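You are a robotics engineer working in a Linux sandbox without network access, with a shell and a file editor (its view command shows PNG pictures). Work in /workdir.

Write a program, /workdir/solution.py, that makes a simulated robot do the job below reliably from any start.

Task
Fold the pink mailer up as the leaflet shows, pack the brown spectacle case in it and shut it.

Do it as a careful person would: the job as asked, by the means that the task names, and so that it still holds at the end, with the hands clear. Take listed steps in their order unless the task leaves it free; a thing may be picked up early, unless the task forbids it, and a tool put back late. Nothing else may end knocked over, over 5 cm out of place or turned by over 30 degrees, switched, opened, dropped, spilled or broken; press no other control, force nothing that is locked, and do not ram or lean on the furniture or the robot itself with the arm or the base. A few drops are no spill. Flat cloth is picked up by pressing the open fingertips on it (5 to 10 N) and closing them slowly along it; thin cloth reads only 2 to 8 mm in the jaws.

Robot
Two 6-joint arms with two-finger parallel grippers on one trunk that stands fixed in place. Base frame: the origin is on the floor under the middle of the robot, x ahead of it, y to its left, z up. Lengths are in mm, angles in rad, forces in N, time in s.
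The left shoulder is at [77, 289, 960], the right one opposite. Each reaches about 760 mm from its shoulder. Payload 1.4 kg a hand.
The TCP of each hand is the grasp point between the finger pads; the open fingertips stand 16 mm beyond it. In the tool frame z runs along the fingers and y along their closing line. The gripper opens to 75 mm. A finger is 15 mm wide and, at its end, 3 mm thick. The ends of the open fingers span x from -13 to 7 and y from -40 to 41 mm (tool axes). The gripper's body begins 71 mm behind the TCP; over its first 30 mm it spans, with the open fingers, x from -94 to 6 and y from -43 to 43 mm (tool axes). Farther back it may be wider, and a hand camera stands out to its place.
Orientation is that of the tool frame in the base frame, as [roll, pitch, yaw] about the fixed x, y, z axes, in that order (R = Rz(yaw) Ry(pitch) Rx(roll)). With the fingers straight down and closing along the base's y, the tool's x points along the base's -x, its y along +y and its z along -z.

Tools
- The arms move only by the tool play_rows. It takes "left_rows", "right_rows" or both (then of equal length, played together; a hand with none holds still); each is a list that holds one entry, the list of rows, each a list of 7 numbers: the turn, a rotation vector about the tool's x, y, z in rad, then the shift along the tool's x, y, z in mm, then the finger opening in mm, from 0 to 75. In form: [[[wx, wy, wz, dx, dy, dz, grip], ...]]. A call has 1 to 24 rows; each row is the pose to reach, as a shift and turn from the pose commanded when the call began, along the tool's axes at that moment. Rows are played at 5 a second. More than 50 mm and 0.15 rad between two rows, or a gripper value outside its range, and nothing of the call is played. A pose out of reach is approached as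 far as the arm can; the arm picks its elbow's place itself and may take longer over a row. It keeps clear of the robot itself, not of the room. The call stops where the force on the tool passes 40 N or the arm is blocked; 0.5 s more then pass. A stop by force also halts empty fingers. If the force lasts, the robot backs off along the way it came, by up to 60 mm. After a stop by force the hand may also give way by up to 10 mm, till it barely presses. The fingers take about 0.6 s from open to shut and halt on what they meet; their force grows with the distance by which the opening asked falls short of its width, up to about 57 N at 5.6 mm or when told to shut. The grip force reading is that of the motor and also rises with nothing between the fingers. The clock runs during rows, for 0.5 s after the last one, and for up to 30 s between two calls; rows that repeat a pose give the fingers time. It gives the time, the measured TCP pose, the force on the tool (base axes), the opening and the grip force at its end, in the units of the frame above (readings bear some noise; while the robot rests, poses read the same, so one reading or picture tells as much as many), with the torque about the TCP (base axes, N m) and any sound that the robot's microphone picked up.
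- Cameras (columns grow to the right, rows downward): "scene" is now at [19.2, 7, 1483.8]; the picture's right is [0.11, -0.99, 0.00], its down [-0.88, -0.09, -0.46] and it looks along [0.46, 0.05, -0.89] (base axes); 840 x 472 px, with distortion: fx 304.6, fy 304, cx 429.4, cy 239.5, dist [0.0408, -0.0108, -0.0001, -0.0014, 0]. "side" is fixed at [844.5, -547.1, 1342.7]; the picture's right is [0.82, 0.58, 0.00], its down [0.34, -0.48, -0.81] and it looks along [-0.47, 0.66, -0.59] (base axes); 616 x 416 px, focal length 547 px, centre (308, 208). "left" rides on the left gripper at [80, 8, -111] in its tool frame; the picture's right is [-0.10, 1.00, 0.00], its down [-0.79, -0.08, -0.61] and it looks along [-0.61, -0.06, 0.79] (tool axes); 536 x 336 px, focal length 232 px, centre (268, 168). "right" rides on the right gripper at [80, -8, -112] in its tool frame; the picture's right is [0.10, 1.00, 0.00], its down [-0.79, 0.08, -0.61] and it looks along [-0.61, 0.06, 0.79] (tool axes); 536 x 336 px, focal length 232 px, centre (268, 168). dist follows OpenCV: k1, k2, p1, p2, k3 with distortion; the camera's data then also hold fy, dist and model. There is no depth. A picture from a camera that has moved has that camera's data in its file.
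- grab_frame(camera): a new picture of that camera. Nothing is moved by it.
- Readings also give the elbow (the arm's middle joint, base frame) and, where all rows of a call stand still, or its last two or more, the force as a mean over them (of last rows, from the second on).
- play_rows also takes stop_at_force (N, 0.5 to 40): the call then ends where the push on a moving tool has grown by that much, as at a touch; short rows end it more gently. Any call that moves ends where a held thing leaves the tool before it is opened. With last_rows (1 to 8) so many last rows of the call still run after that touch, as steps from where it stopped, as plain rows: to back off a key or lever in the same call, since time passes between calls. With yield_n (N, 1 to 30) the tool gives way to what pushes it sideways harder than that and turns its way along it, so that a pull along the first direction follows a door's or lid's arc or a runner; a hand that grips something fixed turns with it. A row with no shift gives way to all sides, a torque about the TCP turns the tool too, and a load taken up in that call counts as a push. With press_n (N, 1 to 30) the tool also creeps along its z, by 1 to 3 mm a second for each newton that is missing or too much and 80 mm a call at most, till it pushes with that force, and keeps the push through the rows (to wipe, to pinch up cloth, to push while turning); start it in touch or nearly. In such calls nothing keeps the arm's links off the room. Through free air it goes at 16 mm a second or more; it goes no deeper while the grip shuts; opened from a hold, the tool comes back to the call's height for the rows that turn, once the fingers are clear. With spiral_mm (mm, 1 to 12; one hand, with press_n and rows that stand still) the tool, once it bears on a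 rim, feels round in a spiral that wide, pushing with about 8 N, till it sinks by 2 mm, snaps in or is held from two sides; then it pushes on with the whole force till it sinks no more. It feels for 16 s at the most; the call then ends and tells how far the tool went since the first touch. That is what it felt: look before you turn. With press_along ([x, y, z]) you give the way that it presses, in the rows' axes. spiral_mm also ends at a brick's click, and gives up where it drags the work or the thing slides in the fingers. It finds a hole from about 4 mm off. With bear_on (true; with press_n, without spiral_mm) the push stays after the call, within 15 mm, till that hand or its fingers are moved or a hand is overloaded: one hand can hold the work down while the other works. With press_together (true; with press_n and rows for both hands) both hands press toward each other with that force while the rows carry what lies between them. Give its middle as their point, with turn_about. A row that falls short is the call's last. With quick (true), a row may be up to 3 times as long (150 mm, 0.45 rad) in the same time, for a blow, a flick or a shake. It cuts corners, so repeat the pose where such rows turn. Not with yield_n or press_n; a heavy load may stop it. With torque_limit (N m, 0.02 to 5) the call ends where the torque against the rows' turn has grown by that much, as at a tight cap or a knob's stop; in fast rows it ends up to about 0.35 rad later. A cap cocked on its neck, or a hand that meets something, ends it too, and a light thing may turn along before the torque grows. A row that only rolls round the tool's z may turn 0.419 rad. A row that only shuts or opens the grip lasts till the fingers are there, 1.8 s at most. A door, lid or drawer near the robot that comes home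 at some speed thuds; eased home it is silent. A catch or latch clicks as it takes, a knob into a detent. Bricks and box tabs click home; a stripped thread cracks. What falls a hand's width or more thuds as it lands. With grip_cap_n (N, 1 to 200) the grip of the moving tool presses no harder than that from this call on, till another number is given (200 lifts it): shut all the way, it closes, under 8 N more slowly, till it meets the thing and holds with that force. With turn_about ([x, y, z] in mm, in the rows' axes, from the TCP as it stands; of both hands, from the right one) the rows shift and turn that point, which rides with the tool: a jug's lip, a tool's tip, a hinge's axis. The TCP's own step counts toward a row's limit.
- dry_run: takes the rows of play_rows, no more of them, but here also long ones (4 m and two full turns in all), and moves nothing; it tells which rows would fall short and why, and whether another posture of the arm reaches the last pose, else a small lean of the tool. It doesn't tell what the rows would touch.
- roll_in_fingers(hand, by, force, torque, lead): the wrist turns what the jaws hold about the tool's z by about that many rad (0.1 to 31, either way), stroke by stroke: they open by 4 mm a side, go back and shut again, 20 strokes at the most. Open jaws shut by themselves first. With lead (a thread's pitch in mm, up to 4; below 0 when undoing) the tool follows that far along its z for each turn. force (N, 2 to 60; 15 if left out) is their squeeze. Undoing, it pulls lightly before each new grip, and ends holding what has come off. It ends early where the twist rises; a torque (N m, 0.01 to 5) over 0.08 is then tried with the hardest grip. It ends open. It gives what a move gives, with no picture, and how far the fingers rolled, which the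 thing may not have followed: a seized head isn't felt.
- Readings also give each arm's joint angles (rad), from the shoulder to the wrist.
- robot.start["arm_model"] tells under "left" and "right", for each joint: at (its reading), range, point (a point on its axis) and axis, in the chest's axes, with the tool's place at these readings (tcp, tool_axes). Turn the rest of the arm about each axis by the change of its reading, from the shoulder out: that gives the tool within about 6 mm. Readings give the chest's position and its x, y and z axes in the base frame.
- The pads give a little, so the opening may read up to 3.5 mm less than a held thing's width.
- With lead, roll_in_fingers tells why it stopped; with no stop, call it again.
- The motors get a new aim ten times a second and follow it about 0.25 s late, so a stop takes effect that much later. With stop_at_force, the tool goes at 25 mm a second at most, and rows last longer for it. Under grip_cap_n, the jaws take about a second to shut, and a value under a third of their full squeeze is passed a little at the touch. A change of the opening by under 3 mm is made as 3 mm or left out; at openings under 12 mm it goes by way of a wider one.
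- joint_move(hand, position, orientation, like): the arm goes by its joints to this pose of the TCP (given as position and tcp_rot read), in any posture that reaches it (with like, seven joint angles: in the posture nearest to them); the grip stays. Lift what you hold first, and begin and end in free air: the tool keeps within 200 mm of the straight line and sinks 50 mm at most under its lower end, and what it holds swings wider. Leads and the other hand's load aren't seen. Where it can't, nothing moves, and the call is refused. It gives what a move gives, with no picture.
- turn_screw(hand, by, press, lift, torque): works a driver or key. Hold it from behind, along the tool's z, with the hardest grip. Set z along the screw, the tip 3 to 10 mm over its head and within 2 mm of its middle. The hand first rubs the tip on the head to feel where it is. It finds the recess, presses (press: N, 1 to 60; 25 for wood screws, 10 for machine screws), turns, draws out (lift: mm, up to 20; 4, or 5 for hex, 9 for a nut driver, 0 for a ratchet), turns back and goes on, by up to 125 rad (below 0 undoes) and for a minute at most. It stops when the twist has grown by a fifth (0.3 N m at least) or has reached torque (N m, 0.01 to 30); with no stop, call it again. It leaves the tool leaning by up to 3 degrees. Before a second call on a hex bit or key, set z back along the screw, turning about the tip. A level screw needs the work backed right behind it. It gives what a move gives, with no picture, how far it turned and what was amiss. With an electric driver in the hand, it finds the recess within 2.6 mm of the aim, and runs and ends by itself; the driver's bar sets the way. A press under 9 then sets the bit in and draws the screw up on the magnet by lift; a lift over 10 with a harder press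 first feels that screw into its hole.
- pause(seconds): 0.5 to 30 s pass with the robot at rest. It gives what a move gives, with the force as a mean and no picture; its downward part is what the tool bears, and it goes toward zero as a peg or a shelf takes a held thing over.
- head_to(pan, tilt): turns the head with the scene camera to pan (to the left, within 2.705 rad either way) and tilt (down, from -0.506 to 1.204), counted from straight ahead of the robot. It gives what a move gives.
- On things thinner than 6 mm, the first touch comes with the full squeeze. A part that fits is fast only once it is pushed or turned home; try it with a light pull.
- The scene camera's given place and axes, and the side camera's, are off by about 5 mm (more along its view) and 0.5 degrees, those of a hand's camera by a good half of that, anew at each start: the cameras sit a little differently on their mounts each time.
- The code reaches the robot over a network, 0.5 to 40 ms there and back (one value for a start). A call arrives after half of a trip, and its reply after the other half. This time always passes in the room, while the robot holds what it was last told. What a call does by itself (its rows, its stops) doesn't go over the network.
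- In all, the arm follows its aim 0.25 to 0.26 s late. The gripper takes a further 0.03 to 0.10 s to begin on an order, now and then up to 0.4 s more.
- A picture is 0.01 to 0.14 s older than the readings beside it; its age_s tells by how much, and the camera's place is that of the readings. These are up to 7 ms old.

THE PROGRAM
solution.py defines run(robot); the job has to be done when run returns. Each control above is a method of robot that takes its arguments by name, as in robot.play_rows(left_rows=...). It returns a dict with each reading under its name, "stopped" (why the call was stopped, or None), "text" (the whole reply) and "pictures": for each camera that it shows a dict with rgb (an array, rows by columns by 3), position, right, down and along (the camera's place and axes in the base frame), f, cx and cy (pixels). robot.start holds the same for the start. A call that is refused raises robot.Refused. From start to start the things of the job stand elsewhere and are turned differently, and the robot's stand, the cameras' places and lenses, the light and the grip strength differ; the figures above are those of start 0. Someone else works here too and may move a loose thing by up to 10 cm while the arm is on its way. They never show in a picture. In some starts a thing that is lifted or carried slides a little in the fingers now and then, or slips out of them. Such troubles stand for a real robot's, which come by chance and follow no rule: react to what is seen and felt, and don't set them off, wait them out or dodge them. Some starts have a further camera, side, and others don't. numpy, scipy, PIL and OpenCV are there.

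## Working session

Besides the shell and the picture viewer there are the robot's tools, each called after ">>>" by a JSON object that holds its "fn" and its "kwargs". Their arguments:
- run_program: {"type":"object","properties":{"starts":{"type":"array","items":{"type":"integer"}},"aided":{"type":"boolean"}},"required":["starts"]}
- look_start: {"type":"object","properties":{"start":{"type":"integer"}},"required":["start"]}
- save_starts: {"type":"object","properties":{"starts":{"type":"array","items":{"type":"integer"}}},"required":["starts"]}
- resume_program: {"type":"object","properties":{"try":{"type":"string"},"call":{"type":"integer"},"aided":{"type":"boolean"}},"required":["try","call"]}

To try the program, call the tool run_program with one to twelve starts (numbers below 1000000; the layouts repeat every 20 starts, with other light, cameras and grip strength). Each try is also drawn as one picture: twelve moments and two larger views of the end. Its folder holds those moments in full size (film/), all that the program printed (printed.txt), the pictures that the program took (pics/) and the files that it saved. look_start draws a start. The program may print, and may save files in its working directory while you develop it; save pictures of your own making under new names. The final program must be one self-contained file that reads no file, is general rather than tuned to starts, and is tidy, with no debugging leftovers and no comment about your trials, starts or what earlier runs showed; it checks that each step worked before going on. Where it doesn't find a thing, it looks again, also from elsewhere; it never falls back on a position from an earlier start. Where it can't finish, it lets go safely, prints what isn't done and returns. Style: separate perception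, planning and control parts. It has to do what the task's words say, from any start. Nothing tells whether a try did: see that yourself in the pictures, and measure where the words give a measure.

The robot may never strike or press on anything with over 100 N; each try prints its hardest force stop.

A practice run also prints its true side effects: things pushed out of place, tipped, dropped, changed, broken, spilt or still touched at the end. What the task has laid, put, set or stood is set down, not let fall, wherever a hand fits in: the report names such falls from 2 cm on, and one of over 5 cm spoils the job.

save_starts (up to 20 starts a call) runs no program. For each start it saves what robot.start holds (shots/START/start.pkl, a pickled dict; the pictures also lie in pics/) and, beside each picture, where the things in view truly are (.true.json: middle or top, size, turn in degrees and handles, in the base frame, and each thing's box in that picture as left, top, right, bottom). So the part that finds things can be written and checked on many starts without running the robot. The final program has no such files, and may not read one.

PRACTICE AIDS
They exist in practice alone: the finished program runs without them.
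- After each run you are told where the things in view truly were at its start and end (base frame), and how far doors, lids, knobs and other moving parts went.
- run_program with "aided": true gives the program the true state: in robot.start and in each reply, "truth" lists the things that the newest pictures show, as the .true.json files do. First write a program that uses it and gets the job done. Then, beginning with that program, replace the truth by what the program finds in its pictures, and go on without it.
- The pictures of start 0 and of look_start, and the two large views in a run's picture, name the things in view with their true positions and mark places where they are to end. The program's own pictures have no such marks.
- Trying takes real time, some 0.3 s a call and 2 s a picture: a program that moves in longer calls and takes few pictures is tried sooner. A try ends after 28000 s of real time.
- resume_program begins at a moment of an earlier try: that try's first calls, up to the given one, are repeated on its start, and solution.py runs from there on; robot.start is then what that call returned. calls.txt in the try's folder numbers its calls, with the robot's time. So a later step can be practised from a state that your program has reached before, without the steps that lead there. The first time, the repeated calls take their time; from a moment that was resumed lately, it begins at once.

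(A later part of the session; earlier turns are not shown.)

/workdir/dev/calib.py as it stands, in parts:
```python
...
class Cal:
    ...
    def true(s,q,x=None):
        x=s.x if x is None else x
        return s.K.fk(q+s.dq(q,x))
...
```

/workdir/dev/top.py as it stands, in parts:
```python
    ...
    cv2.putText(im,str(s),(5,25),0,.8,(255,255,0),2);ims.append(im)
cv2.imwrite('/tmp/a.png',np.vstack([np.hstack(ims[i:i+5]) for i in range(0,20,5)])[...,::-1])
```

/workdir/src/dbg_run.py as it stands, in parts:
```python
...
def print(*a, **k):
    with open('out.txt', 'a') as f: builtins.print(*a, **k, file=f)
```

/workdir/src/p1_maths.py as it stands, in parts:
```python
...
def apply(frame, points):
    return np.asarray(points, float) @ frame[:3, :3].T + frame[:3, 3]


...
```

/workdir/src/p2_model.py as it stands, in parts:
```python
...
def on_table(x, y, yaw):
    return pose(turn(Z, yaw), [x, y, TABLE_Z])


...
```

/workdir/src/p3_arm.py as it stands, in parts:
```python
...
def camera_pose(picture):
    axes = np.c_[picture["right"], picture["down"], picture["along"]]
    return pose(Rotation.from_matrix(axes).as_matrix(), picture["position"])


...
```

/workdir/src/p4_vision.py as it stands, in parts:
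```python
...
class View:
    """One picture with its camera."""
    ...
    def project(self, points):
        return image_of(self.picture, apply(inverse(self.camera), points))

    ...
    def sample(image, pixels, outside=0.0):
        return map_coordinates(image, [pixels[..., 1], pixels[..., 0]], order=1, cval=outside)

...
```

```bash
cd /workdir/src; cat p6_plan.py p7_job.py dbg.py dbg_run.py x_a.py chk.py lib.py
```

```text
# ------------------------------------------------------------------ planning


def stance(camera, lean_x=0.0, lean_y=0.0):
    """A hand pointing down, its camera toward that bearing, its wrist leant toward x and y."""
    return rotation(np.radians([-lean_y, lean_x, 0])) @ turn(Z, camera) @ np.diag([1.0, -1, -1])


def at(matrix, place, point=TIP, force=(0, 0, 0), opening=0.0):
    """The way that brings a point of the hand to a place, to exert a force there."""
    return Way(pose(matrix, np.asarray(place, float) - matrix @ point),
               [force, np.cross(matrix @ point, force)], opening)


def pad(matrix, toward, opening=OPEN):
    """The inner edge of the fingertip that lies in that direction."""
    return TIP + Y * np.sign(matrix[:, 1] @ toward) * opening / 2


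def mirrored(way, s):
    """A way planned for the mailer's right side (s = 1), or its mirror image for the left."""
    flip = np.diag([s, 1.0, 1, 1])
    return Way(flip @ way.tool @ np.diag([1.0, s, 1, 1]), way.load * [[s, 1, 1], [1, s, s]],
               way.opening)


HAND_HULL = np.vstack([finger_corners(1, OPEN), finger_corners(-1, OPEN), PALM, CAMERA_BODY])
INWARD = unit([1, 1, 0])


def bearing(vector):
    return np.degrees(np.arctan2(vector[1], vector[0]))


def is_clear(arm, joints, floor, depth):
    """Whether hand and wrist are above a height, off the robot's beam and not too far in."""
    tool, axles, _ = arm.chain(joints)
    points = np.vstack([apply(tool, HAND_HULL), axles[3:] - [40, 0, 40]])
    return (points[:, 2].min() > floor and (points @ INWARD).max() < depth
            and not ((points[:, 0] < 215) & (points[:, 2] < 875)).any()
            and (joints > arm.limits[0] + 0.05).all() and (joints < arm.limits[1] - 0.05).all())


def rest_joints(arm):
    s = SIDES[arm.side]
    return arm.solve(pose(stance(180 - 20 * s), [270, 370 * s, 980]), arm.home)[0]


def survey_joints(arm, frame, count=8):
    """Postures as unlike as may be, one after another, from which the hand sees the blank."""
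    random, depth = np.random.default_rng(0), frame[:3, 3] @ INWARD + 200
    start, options = rest_joints(arm), []
    for _ in range(600):
        target = apply(frame, [random.uniform(-60, 60), random.uniform(-30, 70), 0])
        home = bearing(arm.points[1] - target)
        toward, lean = home + random.uniform(-120, 120), random.uniform(0, 45)
        matrix = stance(home + random.uniform(-100, 100), lean * cos(toward), lean * sin(toward))
        camera = pose(matrix, [0, 0, 0]) @ arm.mount
        place = target - camera[:3, 2] * random.uniform(250, 340) - camera[:3, 3]
        if camera[2, 2] < -0.6:
            joints, miss = arm.solve(pose(matrix, place), start)
            if miss < 1 and 0.5 < joints[2] < 2.7 and is_clear(arm, joints, TABLE_Z + 80, depth):
                options.append(joints)
        if len(options) == 60:
            break
    chosen = [np.median(options, 0)]
    while len(chosen) <= count:
        chosen.append(max(options, key=lambda a: min(np.linalg.norm(a - b) for b in chosen)))
    route, left = [start], chosen[1:]
    while left:
        route.append(left.pop(np.argmin([np.linalg.norm(a - route[-1]) for a in left])))
    return route[1:]


def lift_ways(crease, out, width, camera, lean, angle=45, press=15):
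    """One fingertip holds the board down at a crease while the other takes the flap's edge up.

    The wrist leans along the crease, toward the camera's side.
    """
    upright = stance(camera, lean * cos(camera), lean * sin(camera))
    hold, opening = np.array([*crease, BOARD]) - out * 7, width + 12

    def way(tilt, height, force):
        matrix = turn(np.cross(out, Z), tilt) @ upright
        return at(matrix, hold + Z * height, pad(upright, -out, opening), -Z * force, opening)

    return ([way(-5, 40, 0), way(-5, 10, 0), way(-5, 3, 0), way(-5, 0, press)],
            [way(tilt, 0, press) for tilt in np.linspace(-5, angle, 9)[1:]],
            [way(10, 0, 5), way(10, 50, 0)])



# ------------------------------------------------------------------ the job


class Bench:
    """The hands and cameras, with what is known about the mailer."""

    def __init__(self, robot):
        self.robot, self.hands = robot, Hands(robot)
        self.frame, self.angles = None, {}
        self.table_colour = dict.fromkeys(["scene", *SIDES])

    def rest(self, *sides):
        self.hands.swing(**{side: (rest_joints(self.hands.arms[side]), OPEN) for side in sides})

    def view(self, camera):
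        """A new picture, with the hands masked out."""
        self.shot = self.robot.grab_frame(camera=camera)
        picture = self.shot["pictures"][camera]
        place = (camera_pose(picture) if camera == "scene"
                 else self.hands.arms[camera].true_camera(self.hands.joints(camera)))
        view = View(picture, place, self.table_colour[camera])
        self.table_colour[camera] = view.table_colour
        for side in SIDES:
            width = self.hands.width(side)
            for part in (finger_corners(1, width), finger_corners(-1, width), PALM, CAMERA_BODY):
                if side != camera or part is not CAMERA_BODY:
                    view.hide(apply(self.hands.tool(side), part))
        return view

    def survey(self):
        """Finds the flat blank and learns the arms' errors from views of it."""
        self.rest(*SIDES)
        view = self.view("scene")
        frame, _ = find_blank(view)
        frame = Fit(view, frame, {}, [0.01, 0.01, 4, 10, 10, 0.01]).frame
        sightings = {side: [] for side in SIDES}
        for side, arm in self.hands.arms.items():
            for joints in survey_joints(arm, frame):
                self.hands.swing(**{side: (joints, OPEN)})
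                view = self.view(side)
                guess, _ = find_blank(view, heading(frame) + np.arange(-12, 13, 3))
                fit = Fit(view, guess, {}, [4, 4, 4, 15, 15, 15], reaches=(24, 16, 8, 4, 2.5))
                if fit.share > 0.75:
                    sightings[side].append(Sighting(self.hands.joints(side), view, fit))
            self.rest(side)
        self.frame, miss = calibrate(self.hands.arms, sightings, frame)
        print('calibrated', [len(s) for s in sightings.values()], round(miss, 2))

    def approach(self, side, way):
        """Goes by the joints to a way in free air."""
        arm = self.hands.arms[side]
        joints, miss = arm.solve(self.frame @ way.tool, arm.home)
        if miss > 3:
            raise Trouble(f"the {side} hand can't reach its place")
        self.hands.swing(**{side: (joints, way.opening)})

    def move(self, side, ways, **options):
        self.hands.follow(side, self.frame, ways, **options)



import pickle, time
np.set_printoptions(suppress=True, linewidth=200)
LOG = []
TRUE_NAMES = {'front wall': 'front', 'back wall': 'back', 'lid': 'lid', 'tuck flap': 'tuck'}
for _s in SIDES:
    TRUE_NAMES.update({f'{_s} outer wall': f'{_s} outer', f'{_s} wall top': f'{_s} top', f'{_s} inner wall': f'{_s} inner', f'{_s} front ear': f'{_s} front ear', f'{_s} back ear': f'{_s} back ear', f'{_s} lid wing': f'{_s} wing'})
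def true_frame(truth):
    m = [t for t in truth or [] if t['name'] == 'pink mailer']
    return on_table(*m[0]['centre'][:2], m[0]['yaw']) if m else None
def true_angles(truth):
    return {TRUE_NAMES[t['name'][12:]]: t['now'] for t in truth or [] if t['name'][12:] in TRUE_NAMES and 'now' in t}
def slim(r): return {k: v for k, v in r.items() if k not in ('pictures', 'text', 'truth')}
def dump(robot): pickle.dump(dict(log=LOG, start=robot.start), open('log.pkl', 'wb'))
TRUTH = {}
SHORT = {n: ''.join(w[0] for w in n.split()).upper() if ' ' in n else n for n in NAMES}
def rep(b, side, label, point=TIP, cams=('side',)):
    h = b.hands
    for c in cams:
        r = b.robot.grab_frame(camera=c); TRUTH['F'] = true_frame(r['truth']) if true_frame(r['truth']) is not None else TRUTH.get('F')
        TRUTH.setdefault('A', {}).update(true_angles(r['truth']))
    if not cams:
        t = h.reading.get('truth'); TRUTH.setdefault('A', {}).update(true_angles(t))
        if true_frame(t) is not None: TRUTH['F'] = true_frame(t)
    G = inverse(b.frame); T = G @ h.tool(side); want = G @ h.arms[side].true_pose(h.goal[side]); d = difference(b.frame, TRUTH['F'])
    print(f"{label:8s}{side[0]} t{h.reading['clock']:.0f} tip", apply(T, point).round(0), 'err', (apply(T, point) - apply(want, point)).round(0), 'rot', round(np.linalg.norm(difference(want, T)[:3])), 'f', (G[:3, :3] @ h.reading[side + '_contact_force']).round(0),
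          f"w{h.width(side):.0f}/{h.reading[side + '_grasp_force']:.0f}N", 'box', d[2:5].round(0), ' '.join(f'{SHORT[k]}={v:.0f}' for k, v in TRUTH['A'].items() if abs(v) > 1.5))
def state(b, name='state'):
    h = b.hands
    d = dict(frame=b.frame, angles=b.angles, table_colour=b.table_colour, errors={s: a.errors for s, a in h.arms.items()}, mounts={s: a.mount for s, a in h.arms.items()}, arms={s: vars(a) for s, a in h.arms.items()},
             hands={k: getattr(h, k) for k in 'commanded sense aim goal load opening'.split()}, truth=dict(TRUTH), extra={k: v for k, v in vars(b).items() if k not in ('robot', 'hands', 'shot')})
    pickle.dump(d, open(name + '.pkl', 'wb')); print('STATE', name, 'clock', h.reading['clock'])
def restore(robot, path, cls=None):
    d = pickle.load(open(path, 'rb')); b = (cls or Bench).__new__(cls or Bench); h = Hands.__new__(Hands)
    ref = Hands(type('R', (), dict(start=pickle.load(open('/workdir/shots/0/start.pkl', 'rb'))))); vars(h).update(vars(ref))
    h.robot, h.reading = robot, robot.start; vars(h).update(d['hands'])
    for s in SIDES: vars(h.arms[s]).update(d['arms'][s])
    vars(b).update(d['extra']); b.robot, b.hands = robot, h; TRUTH.update(d['truth'])
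    return b

import builtins
def print(*a, **k):
    with open('out.txt', 'a') as f: builtins.print(*a, **k, file=f)
def lift(b, side, name, crease, out, width, camera, lean, cap=12, angle=45):
    down, up, off = lift_ways(crease, out, width, camera, lean, angle, 17)
    pt = lambda: pad(down[0].tool[:3, :3], out, b.hands.width(side))
    b.approach(side, down[0].raised(80))
    b.move(side, down[:3]); rep(b, side, name, pt(), cams=())
    b.move(side, down[3:]); rep(b, side, ' press', pt(), cams=())
    b.hands.grip(side, 0, cap, 8); rep(b, side, ' clamp', pt(), cams=(side,))
    for k in (slice(0, 1), slice(1, 2), slice(2, None)):
        b.move(side, up[k], grip=0, step=2); rep(b, side, ' up', pt(), cams=())
    b.hands.grip(side, 75); b.move(side, off, grip=75); rep(b, side, ' off', pt(), cams=('side',))
    b.move(side, [off[-1].raised(80)], grip=75)
    b.rest(side)
def run(robot):
    b = Bench(robot); b.survey(); rep(b, 'left', 'cal'); state(b); print([a.errors.round(1) for a in b.hands.arms.values()])
    for a in (('left', 'front', (-40, -56.5), -Y, 51.5, 180, 15, 12, 36), ('left', 'wing', (-87.5, 178), -X, 43, 270, 30, 12, 35), ('left', 'inner', (-149.5, 0), -X, 57, 270, 12), ('right', 'inner', (149.5, 0), X, 57, 270, 15)):
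        try: lift(b, *a)
        except Trouble as e: print(a[1], e); b.hands.follow(a[0], np.eye(4), [Way(pose(np.eye(3), Z * 80) @ b.hands.tool(a[0]), opening=75)]); b.rest(a[0])
exec(open('/workdir/src/lib.py').read())
from scipy.spatial import ConvexHull
ST0=pickle.load(open('/workdir/shots/0/start.pkl','rb'))
def box_(x,y,z): return np.array([(a,b,c) for a in x for b in y for c in z],float)
def dense(V,step=14):
    H=ConvexHull(V);P=[V]
    for a,b in {tuple(sorted((s[i],s[(i+1)%3]))) for s in H.simplices for i in range(3)}:
        n=int(np.linalg.norm(V[a]-V[b])/step)
        if n:P.append(V[a]+(V[b]-V[a])*((np.arange(n)+1)/(n+1))[:,None])
    return np.vstack(P),np.unique(H.equations.round(4),axis=0)
_c={}
def parts(side,op):
    k=(side,round(op/4))
    if k not in _c:
        y=8*SIDES[side]
        _c[k]=[dense(V) for V in(finger_corners(1,op),finger_corners(-1,op),PALM.astype(float),box_((-82,-5),(-32,32),(-90,-190)),box_((55,100),(y-22,y+22),(-84,-135)),box_((-5,55),(-20,20),(-95,-130)))]
    return _c[k]
_lk,_X=pickle.load(open('/workdir/dev/spheres.pkl','rb'));_m=(_X[:,3]>13);_lk,_X=_lk[_m],_X[_m]
def spheres(ch):
    T,P,A=ch;z=T[:3,2]
    def fr(o,x,y): x=unit(x);y=unit(y-x*(y@x));return pose(np.c_[x,y,np.cross(x,y)],o)
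    Fs=np.array([T,fr(P[5],A[4],np.cross(z,A[4])),fr(P[3],A[4],A[3]),fr(P[3],P[3]-P[2],A[3])])
    C=np.einsum('kij,kj->ki',Fs[_lk,:3,:3],_X[:,:3])+Fs[_lk,:3,3]
    return np.vstack([C,P[3],P[4],P[5],(P[4]+P[5])/2]),np.r_[_X[:,3],38,34,34,34]
def sdist(side,op,T,pts):
    L=apply(inverse(T),pts)
    return np.min([(L@E[:,:3].T+E[:,3]).max(1) for _,E in parts(side,op)],0)
_g=np.stack(np.meshgrid(np.arange(-210,211,7.),np.arange(-110,265,7.),[0.],indexing='ij'),-1).reshape(-1,3);_l=panel_at(_g)
PP=np.vstack([_g[_l>=0],EDGE_POINT]);PL=np.r_[_l[_l>=0],EDGE_PANEL]
def check(F,ways,angles,q0=None,ignore=()):
    """ways {side: Way in box frame} -> dict of clearances"""
    out={};geo={};q={}
    pts=place_points(panel_poses(angles),PL,PP)
    for s,w in ways.items():
        arm=ARMS[s];q[s],miss=arm.solve(F@w.tool,(q0 or Q0)[s]);ch=arm.chain(q[s]);op=w.opening or 0
        out[s[0]+'lim']=np.degrees(min((q[s]-arm.limits[0]).min(),(arm.limits[1]-q[s]).min(),2.95-q[s][2],q[s][2]-.35)) if miss<1 else -miss
        P=apply(F@w.tool,np.vstack([p for p,_ in parts(s,op)]));C,R=spheres(ch);geo[s]=(P,C,R,op,F@w.tool)
        beam=lambda p:np.linalg.norm(np.maximum(np.c_[p[:,0]-185,p[:,2]-845],0),axis=1)+np.minimum(np.maximum(p[:,0]-185,p[:,2]-845),0)
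        out[s[0]+'beam']=min(beam(P).min(),(beam(C)-R).min())
        loc=apply(inverse(F@w.tool),P);out[s[0]+'tab']=min(P[loc[:,2]<-10,2].min(),(C[:,2]-R).min())-740
        d=np.minimum(sdist(s,op,w.tool,pts),(np.linalg.norm(apply(F,pts)[:,None]-C,axis=2)-R).min(1))-1.4
        for i,n in enumerate(NAMES):
            if n not in ignore and n!='base' and abs(pts[PL==i,2]).max()>4 and d[PL==i].min()<8: out[s[0]+':'+n]=d[PL==i].min()
    if len(geo)==2:
        a,b=geo['left'],geo['right']
        out['arms']=min(sdist('left',a[3],a[4],b[0]).min(),sdist('right',b[3],b[4],a[0]).min(),(sdist('left',a[3],a[4],b[1])-b[2]).min(),(sdist('right',b[3],b[4],a[1])-a[2]).min(),(np.linalg.norm(a[1][:,None]-b[1],axis=2)-a[2][:,None]-b[2]).min())
    return out,q
ARMS={s:Arm(ST0,s) for s in SIDES};Q0={s:ARMS[s].home for s in SIDES}
def report(name,frames,steps,ignore=()):
    """steps: list of (ways, angles)"""
    print('==',name)
    for F in frames:
        worst={};q=None
        for k,(ways,angles) in enumerate(steps):
            o,qq=check(F,ways,angles,q,ignore);q={**Q0,**(q or {}),**qq}
            for key,v in o.items():
                if key not in worst or v<worst[key][0]: worst[key]=(v,k)
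        print(f'  ({F[0,3]:.0f},{F[1,3]:.0f},{heading(F):.0f})',' '.join(f'{key}={v:.0f}@{k}' for key,(v,k) in worst.items() if v<25))
from scipy.optimize import minimize
FR=[on_table(410,-25,-70),on_table(425,85,-70)]
def margin(frames,steps,ignore,cap=22):
    v=[]
    for F in frames:
        q=None
        for ways,angles in steps:
            o,qq=check(F,ways,angles,q,ignore);q={**Q0,**(q or {}),**qq}
            v+=[x*(2.5 if ':' in k else 2 if 'tab' in k else 1) for k,x in o.items() if not any(k.endswith(i) for i in ignore)]
    v=np.minimum(np.array(v),cap+20);return -6*np.log(np.exp(-np.maximum(v,-60)/6).sum())
def optimise(name,build,x0,scale,ignore=(),frames=None,n=120,pen=lambda x:0):
    frames=frames or FR;x=np.array(x0,float);sc=np.array(scale,float);rng=np.random.default_rng(0)
    f=lambda x:margin(frames,build(x),ignore)-pen(x);best=f(x);s=1.
    for k in range(n):
        y=x+sc*s*rng.normal(size=len(x))*(rng.random(len(x))<.5);v=f(y)
        if v>best:x,best,s=y,v,min(s*1.3,1.5)
        else:s=max(s*.95,.25)
    report(f'{name} {x.round(0).astype(int).tolist()} {best:.0f}',frames,build(x),ignore);return x
import json, glob, os, sys
for _f in sorted(glob.glob('/workdir/src/p[1-9]_*.py')) + ['/workdir/src/dbg.py']: exec(compile(open(_f).read(), _f, 'exec'))
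```

View /workdir/start0/pics/000_scene.png

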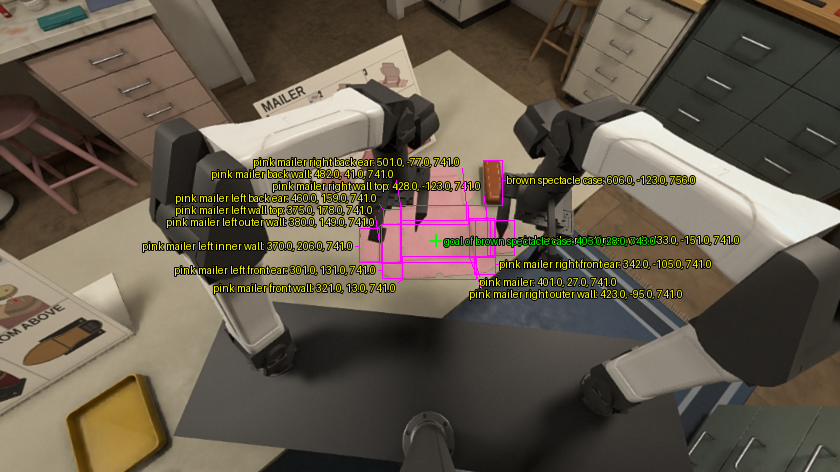

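View /workdir/start0/pics/000_side.png

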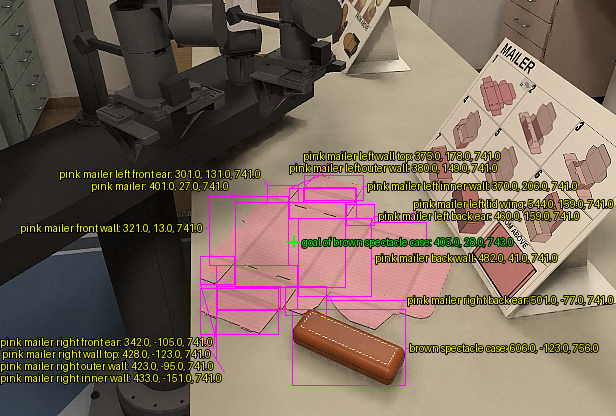

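```bash
cd /workdir; ls; ls runs | tail -30; ls dev; cat runs/020_start0/out.txt 2>/dev/null | head -50; ls runs/020*; cat /tmp/d3.py
```

```text
__pycache__
dev
pics
runs
shots
solution.py
src
start0
002_start4
003_start0
004_start0
005_start0
006_start0
007_start0
008_start0
008_start23
008_start9
009_start0
010_start0
011_start0
012_start0
013_start0
014_start0
015_start0
016_start0
017_start0
017_start1
017_start2
018_start1
018_start12
018_start7
019_start0
019_start15
020_start0
020_start15
base.py
cal.py
cal0.py
calib.py
carve.py
e1.py
e10.py
e11.py
e12.py
e13.py
e2.py
e3.py
e4.py
e5.py
e6.py
e7.py
e8.py
e9.py
flatfit.py
fr.py
gfit.py
gparse.py
guardS.pkl
guardS2.pkl
kin.py
model.py
mont.py
rect.py
spheres.pkl
stiff.py
top.py
x0.py
calibrated [8, 8] 1.17
cal     l t64 tip [-362.  -75.  223.] err [-1. -0.  0.] rot 0 f [0. 1. 0.] w75/0N box [ -2.  10. -13.] 
STATE state clock 64.1
[array([-2.3,  0.1,  0.2, -0.3, -0.1,  1.4, -0. ,  0.2,  0.4, -0.3,  3.6,  1.3]), array([ 0.3,  0.1,  0.4, -4.3, -2.2,  4.3,  0.2, -0.6,  0.1, -0.7,  2.3,  0.1])]
front   l t72 tip [ -40. -114.    1.] err [-0. -1.  1.] rot 0 f [-1. -1.  5.] w64/0N box [ -2.  10. -13.] 
 press  l t74 tip [ -41. -118.   -0.] err [-1. -5.  2.] rot 2 f [-1.  4. 21.] w64/0N box [ -2.  10. -13.] 
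 clamp  l t80 tip [ -41. -114.   -0.] err [-1. -9.  2.] rot 3 f [ 0. -1. 21.] w49/9N box [ -2.   9. -17.] 
 up     l t82 tip [ -42. -113.    3.] err [-2. -8.  0.] rot 2 f [-0. -2. 18.] w49/9N box [ -2.   9. -17.] front=4
 up     l t83 tip [ -41. -113.    7.] err [-1. -7. -1.] rot 2 f [-0. -2. 18.] w49/8N box [ -2.  10. -16.] front=9
 up     l t86 tip [-41. -79.  11.] err [ -1.   3. -15.] rot 1 f [ 1. -1. 11.] w17/0N box [ -2.  10. -18.] front=4
 off    l t90 tip [ -39. -119.   65.] err [ 1. -1.  0.] rot 0 f [ 1.  2. -1.] w75/0N box [ -2.  10. -16.] front=5
wing    l t102 tip [-134.  177.    1.] err [ 1. -1.  0.] rot 0 f [-1. -1.  2.] w55/0N box [ -2.  10. -16.] front=5
 press  l t103 tip [-138.  173.   -3.] err [-3. -5. -1.] rot 3 f [ 2. -1. 20.] w54/0N box [ -2.  10. -16.] front=5
 clamp  l t110 tip [-137.  173.   -3.] err [-6. -5. -1.] rot 3 f [ 0. -2. 20.] w46/8N box [ -2.   9. -15.] front=5
 up     l t111 tip [-134.  172.   -1.] err [-3. -6. -4.] rot 2 f [-1. -0. 19.] w46/8N box [ -2.   9. -15.] LW=3 front=5
 up     l t113 tip [-133.  172.    4.] err [-3. -6. -3.] rot 2 f [-1. -1. 17.] w44/10N box [ -2.   9. -15.] LW=9 front=5
 up     l t116 tip [-121.  174.   23.] err [-3. -4. -6.] rot 1 f [-3. -2. 16.] w38/9N box [ -2.   9. -16.] LW=38 front=5
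 off    l t120 tip [-149.  179.   62.] err [-4.  1. -2.] rot 1 f [-1.  0. -2.] w75/0N box [ -2.   9. -17.] LW=13 front=5
inner   l t131 tip [-209.   -3.   -1.] err [ 3. -3. -0.] rot 1 f [-0. -0.  5.] w69/0N box [ -2.   9. -17.] LW=13 front=5
 press  l t132 tip [-212.   -4.   -1.] err [-1. -4.  2.] rot 2 f [ 4.  0. 21.] w69/0N box [ -2.   9. -17.] LW=13 front=5
 clamp  l t139 tip [-210.   -4.   -1.] err [-7. -4.  1.] rot 3 f [-0.  1. 19.] w51/8N box [ -2.   7. -16.] LW=13 front=5
 up     l t140 tip [-208.   -4.    3.] err [-6. -4. -1.] rot 2 f [-2. -0. 17.] w51/7N box [ -2.   7. -16.] LI=5 LW=13 front=5
 up     l t142 tip [-207.   -4.    8.] err [-6. -4. -2.] rot 2 f [-1. -1. 16.] w49/11N box [ -2.   7. -16.] LI=11 LW=13 front=5
 up     l t146 tip [-189.   -4.   35.] err [-6. -4. -8.] rot 2 f [-3. -1. 13.] w44/10N box [ -2.   8. -17.] LI=47 LT=2 LW=13 front=5
 off    l t150 tip [-214.    1.   65.] err [-1.  1. -0.] rot 0 f [ 0. -0. -1.] w75/0N box [ -2.   9. -17.] LI=18 LW=13 front=5
inner   r t159 tip [209.  -2.  -1.] err [-2. -2. -0.] rot 0 f [ 1. -2.  1.] w69/0N box [ -2.   9. -17.] LI=18 LW=13 front=5
 press  r t161 tip [211.  -5.  -3.] err [ 0. -5. -0.] rot 3 f [-4. -2. 20.] w69/0N box [ -2.   9. -17.] LI=18 LW=13 front=5
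 clamp  r t168 tip [210.  -5.  -3.] err [ 6. -5. -0.] rot 3 f [ 1. -1. 20.] w54/9N box [ -2.  13. -16.] LI=18 LW=13 front=5
 up     r t169 tip [208.  -5.   1.] err [ 4. -5. -3.] rot 2 f [ 2. -1. 19.] w54/9N box [ -2.  13. -16.] LI=18 RI=4 LW=13 front=5
 up     r t170 tip [207.  -5.   7.] err [ 4. -5. -3.] rot 1 f [ 3. -2. 18.] w54/9N box [ -2.  13. -16.] LI=18 RI=7 RT=5 LW=13 front=5
 up     r t174 tip [187.  -4.  34.] err [ 4. -4. -9.] rot 2 f [ 2.  2. 15.] w45/8N box [ -2.  12. -16.] LI=18 RI=47 RT=2 LW=13 front=5
 off    r t178 tip [217.   1.  66.] err [3. 1. 1.] rot 0 f [-1.  3. -1.] w75/0N box [ -2.   9. -17.] LI=18 RI=19 LW=13 front=5
runs/020_start0:
calls.txt
film
film.png
out.txt
pics
printed.txt
solution.py
state.pkl

runs/020_start15:
calls.txt
film
film.png
out.txt
pics
printed.txt
solution.py
state.pkl
exec(open('/workdir/src/chk.py').read())
def front(x):
    camH,hlx,hly,hx,lx,ly2,dx,hy=x
    hold=at(stance(camH,hlx,hly),[hx,min(hy,20),2.8]);st=[]
    for a,ly in((4,-42),(60,-40),(110,ly2),(152,ly2)):
        st.append((dict(left=hold,right=at(stance(0,lx,ly),[hx+np.clip(dx,-45,45),-56.5-38*cos(a),38*sin(a)])),{'front':max(a,20),'back':80,'lid':5}))
    return st
def back(x):
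    camH,hlx,hly,hx,cam,lx,ly1,ly2=x
    hold=at(stance(camH,hlx,hly),[np.clip(hx,-60,-20),-20,2.8]);st=[]
    for a,r,l,ly in((20,70,-52,0),(45,70,lx,ly1),(75,70,lx,ly1),(120,70,lx,ly2),(152,70,lx,ly2)):
        w=dict(left=at(stance(cam,l,ly),[-75,56.5+r*cos(a)+6*sin(a),r*sin(a)-6*cos(a)]))
        if a<125:w['right']=hold
        st.append((w,{'front':20,'back':a+(12 if a<50 else 0),'lid':4,'left wing':40}))
    return st
if sys.argv[1]=='f':
    for x0 in([180,-35,5,-10,15,-35,40,15],[240,-35,5,-10,15,-35,40,15]): optimise('front',front,x0,[20,8,8,15,8,8,10,5],('r:front',),n=120)
else:
    for x0 in([0,10,-35,-30,270,-60,5,5],[300,10,-35,-30,270,-60,5,5]): optimise('back',back,x0,[20,8,8,15,15,8,8,8],('l:lid','l:left wing','l:back'),n=110)
```

```bash
cd /workdir; cat dev/top.py | head -30; cat > /tmp/t1.py <<'E'
exec(open('/workdir/src/lib.py').read())
tiles=[]
for s in (0,1,2,4,6,7,9,10,13,14,18,19):
    st=pickle.load(open(f'/workdir/shots/{s}/start.pkl','rb'));p=st['pictures']['scene']
    v=View(p,camera_pose(p))
    xs=np.arange(1100,0,-3.5);ys=np.arange(600,-600,-3.5)
    G=np.stack(np.meshgrid(xs,ys,[740.],indexing='ij'),-1)[:,:,0]
    px=v.project(G).astype(np.float32)
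    im=cv2.remap(p['rgb'],px[...,0],px[...,1],cv2.INTER_LINEAR)
    for x in range(200,1100,200): cv2.line(im,(0,int((1100-x)/3.5)),(999,int((1100-x)/3.5)),(0,255,255),1)
    for y in range(-400,600,200): cv2.line(im,(int((600-y)/3.5),0),(int((600-y)/3.5),999),(0,255,255),1)
    cv2.putText(im,str(s),(5,20),0,.7,(255,255,0),2);tiles.append(im)
cv2.imwrite('/tmp/a.png',np.vstack([np.hstack(tiles[i:i+4]) for i in (0,4,8)])[...,::-1])
E
python3 /tmp/t1.py
```

```text
for f in('kin','base','model'): exec(open(f'/workdir/dev/{f}.py').read())
S=.36
ims=[]
for s in range(20):
    st=pickle.load(open(f'../shots/{s}/start.pkl','rb'))
    X,Y=np.meshgrid(np.arange(1000,0,-1/S),np.arange(650,-400,-1/S),indexing='ij')
    P=np.stack([X,Y,X*0+741],-1);o=[]
    for c in('scene','side'):
        p=st['pictures'][c];uv=project(p,tf(inv(campose(p)),P)).astype('f4')
        o.append(cv2.remap(p['rgb'],uv[...,0],uv[...,1],1))
    im=np.where((o[1].sum(-1,keepdims=True)>0)&(o[1][...,:1]>o[0][...,:1]*.7)&(o[1][...,:1]>100),o[1],o[0]).copy()
    for t in range(0,1000,200): cv2.line(im,(0,int((1000-t)*S)),(999,int((1000-t)*S)),(0,0,255),1)
    for t in range(-400,700,200): cv2.line(im,(int((650-t)*S),0),(int((650-t)*S),999),(0,0,255) if t else (0,255,0),1)
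    cv2.putText(im,str(s),(5,25),0,.8,(255,255,0),2);ims.append(im)
cv2.imwrite('/tmp/a.png',np.vstack([np.hstack(ims[i:i+5]) for i in range(0,20,5)])[...,::-1])
```

View /tmp/a.png

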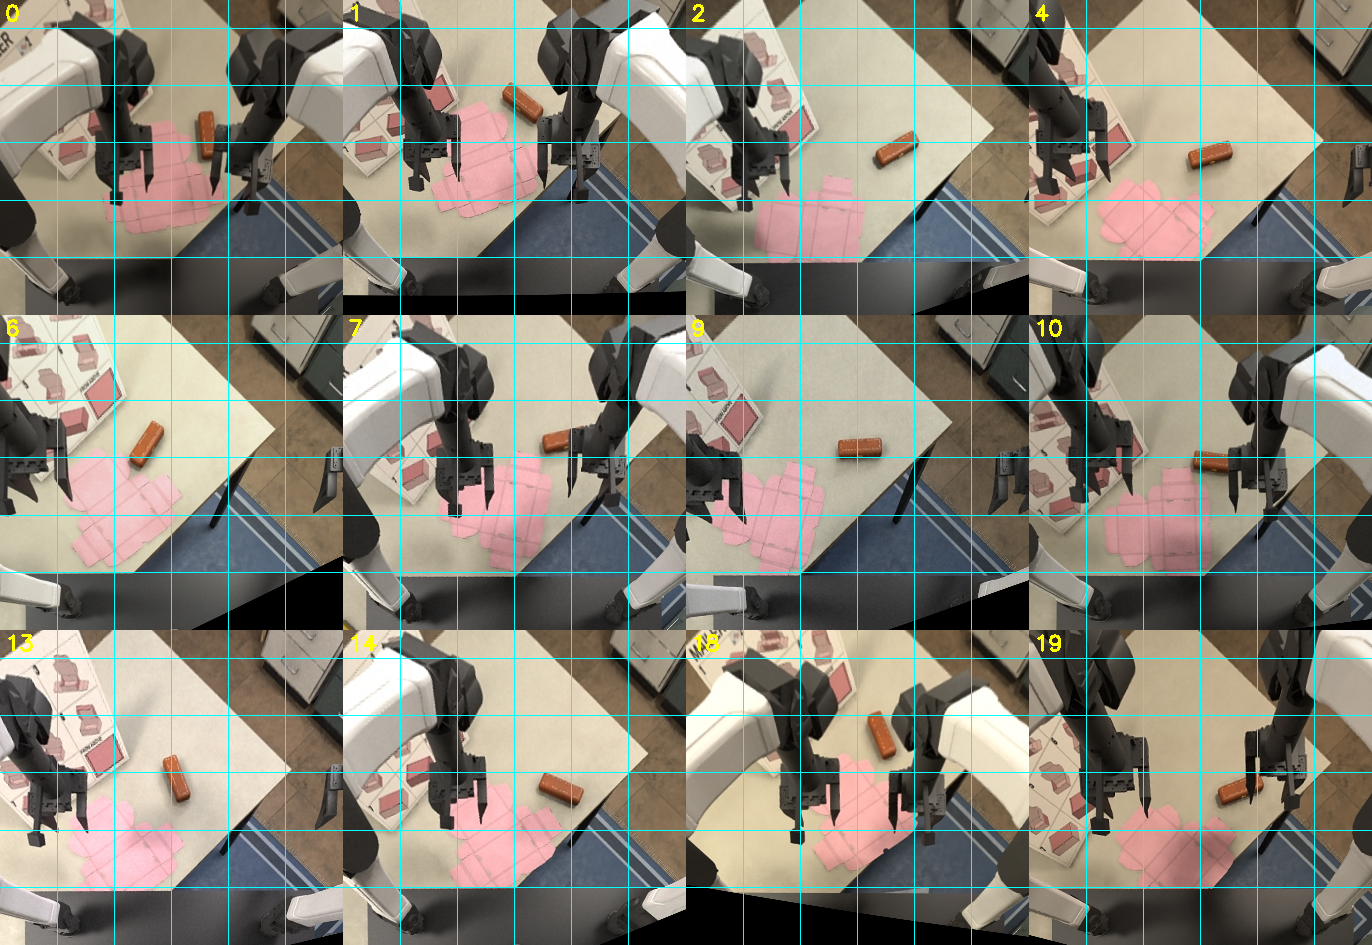

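```bash
cd /workdir; cat shots/1/pics/000_scene.true.json | python3 -c "
import json,sys
d=json.load(sys.stdin)
for t in (d if isinstance(d,list) else d.get('things',d)): 
    if 'wall' not in t['name'] and 'ear' not in t['name']: print(t)
" | cut -c1-420; cat > /tmp/t2.py <<'E'
exec(open('/workdir/src/lib.py').read())
for s in range(0,20,2):
    st=pickle.load(open(f'/workdir/shots/{s}/start.pkl','rb'));p=st['pictures']['scene']
    v=View(p,camera_pose(p));T=json.load(open(f'/workdir/shots/{s}/pics/000_scene.true.json'))
    T=T if isinstance(T,list) else T['things']
    c=[t for t in T if t['name']=='brown spectacle case']
    if not c: continue
    c=c[0];F=on_table(*c['centre'][:2],c['yaw']);px=v.project(apply(F,[(x,y,32) for x in range(-55,56,10) for y in(-8,0,8)]))
    f=v.project(np.array([[300,-300,0],[1200,-900,0.],[900,-1000,0]]))
    print(s,[np.median(v.sample(a,px)).round(2) for a in(v.red,v.blue,v.rgb[...,1])],'floor',[v.sample(a,f).round(2) for a in(v.red,v.blue,v.rgb[...,1])])
E
python3 /tmp/t2.py; python3 - <<'E'
from PIL import Image
a=Image.open('/workdir/shots/2/pics/000_side.png');print(a.size)
import json
T=json.load(open('/workdir/shots/2/pics/000_side.true.json'));T=T if isinstance(T,list) else T['things']
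b=[t for t in T if t['name']=='brown spectacle case'][0];print(b)
E
```

```text
{'name': 'pink mailer', 'centre': [473.0, 84.0, 741.0], 'size': [196.0, 113.0, 3.0], 'yaw': -68.0, 'tilt': 0, 'foot_top_z': [740.0, 743.0], 'box': [346, 223, 444, 291]}
{'name': 'brown spectacle case', 'centre': [722.0, -31.0, 756.0], 'size': [150.0, 52.0, 32.0], 'yaw': -129.0, 'tilt': 0, 'foot_top_z': [740.0, 772.0], 'box': [416, 149, 473, 191]}
{'name': 'pink mailer inside', 'top': [477.0, 85.0, 743.0], 'size': [152.0, 86.0], 'yaw': -68.0}
{'name': 'pink mailer left lid wing', 'centre': [587.0, 242.0, 741.0], 'handles': [[593.0, 261.0, 741.0]], 'moves': 'turns', 'axis': [0.93, 0.37, 0.0], 'pivot': [591.0, 224.0, 741.0], 'now': 0.0, 'shut_open': [90.0, 0.0], 'box': [331, 207, 339, 229]}
{'name': 'pink mailer lid', 'centre': [624.0, 144.0, 741.0], 'moves': 'turns', 'axis': [0.37, -0.93, 0.0], 'pivot': [573.0, 123.0, 741.0], 'now': -0.0, 'shut_open': [90.0, 0.0], 'box': [337, 177, 414, 227]}
0 [np.float32(0.52), np.float32(-0.37), np.float32(81.81)] floor [array([-0.02,  0.14,  0.13], dtype=float32), array([ 0.08, -0.15, -0.13], dtype=float32), array([71.89, 94.87, 89.04], dtype=float32)]
2 [np.float32(0.45), np.float32(-0.27), np.float32(112.21)] floor [array([-0.02,  0.05,  0.11], dtype=float32), array([ 0.1 , -0.08, -0.14], dtype=float32), array([106.32, 160.27, 130.22], dtype=float32)]
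4 [np.float32(0.47), np.float32(-0.27), np.float32(102.27)] floor [array([-0.02,  0.13,  0.13], dtype=float32), array([ 0.08, -0.15, -0.15], dtype=float32), array([ 89.35,  91.52, 101.87], dtype=float32)]
6 [np.float32(0.51), np.float32(-0.38), np.float32(110.9)] floor [array([-0.02,  0.11,  0.14], dtype=float32), array([ 0.09, -0.13, -0.15], dtype=float32), array([102.41,  94.94, 119.44], dtype=float32)]
8 [np.float32(0.44), np.float32(-0.25), np.float32(119.13)] floor [array([-0.03,  0.12,  0.11], dtype=float32), array([ 0.1 , -0.14, -0.16], dtype=float32), array([73.97, 69.47, 76.1 ], dtype=float32)]
10 [np.float32(0.5), np.float32(-0.32), np.float32(84.58)] floor [array([-0.02,  0.13,  0.14], dtype=float32), array([ 0.09, -0.13, -0.14], dtype=float32), array([76.68, 90.03, 91.87], dtype=float32)]
12 [np.float32(0.51), np.float32(-0.35), np.float32(77.51)] floor [array([-0.04,  0.13,  0.12], dtype=float32), array([ 0.09, -0.13, -0.12], dtype=float32), array([69.76, 81.75, 89.17], dtype=float32)]
14 [np.float32(0.44), np.float32(-0.21), np.float32(109.93)] floor [array([-0.03,  0.12,  0.12], dtype=float32), array([ 0.09, -0.14, -0.14], dtype=float32), array([ 92.63, 109.93, 115.14], dtype=float32)]
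16 [np.float32(0.51), np.float32(-0.34), np.float32(87.65)] floor [array([-0.06,  0.13,  0.12], dtype=float32), array([ 0.08, -0.13, -0.12], dtype=float32), array([85.32, 85.94, 96.85], dtype=float32)]
18 [np.float32(0.54), np.float32(-0.44), np.float32(98.07)] floor [array([-0.02, -0.02,  0.11], dtype=float32), array([ 0.06,  0.03, -0.13], dtype=float32), array([ 71.32, 226.35,  98.35], dtype=float32)]
(616, 416)
{'name': 'brown spectacle case', 'centre': [575.0, -129.0, 756.0], 'size': [150.0, 52.0, 32.0], 'yaw': -60.0, 'tilt': 0, 'foot_top_z': [740.0, 772.0], 'box': [384, 301, 423, 389]}
```

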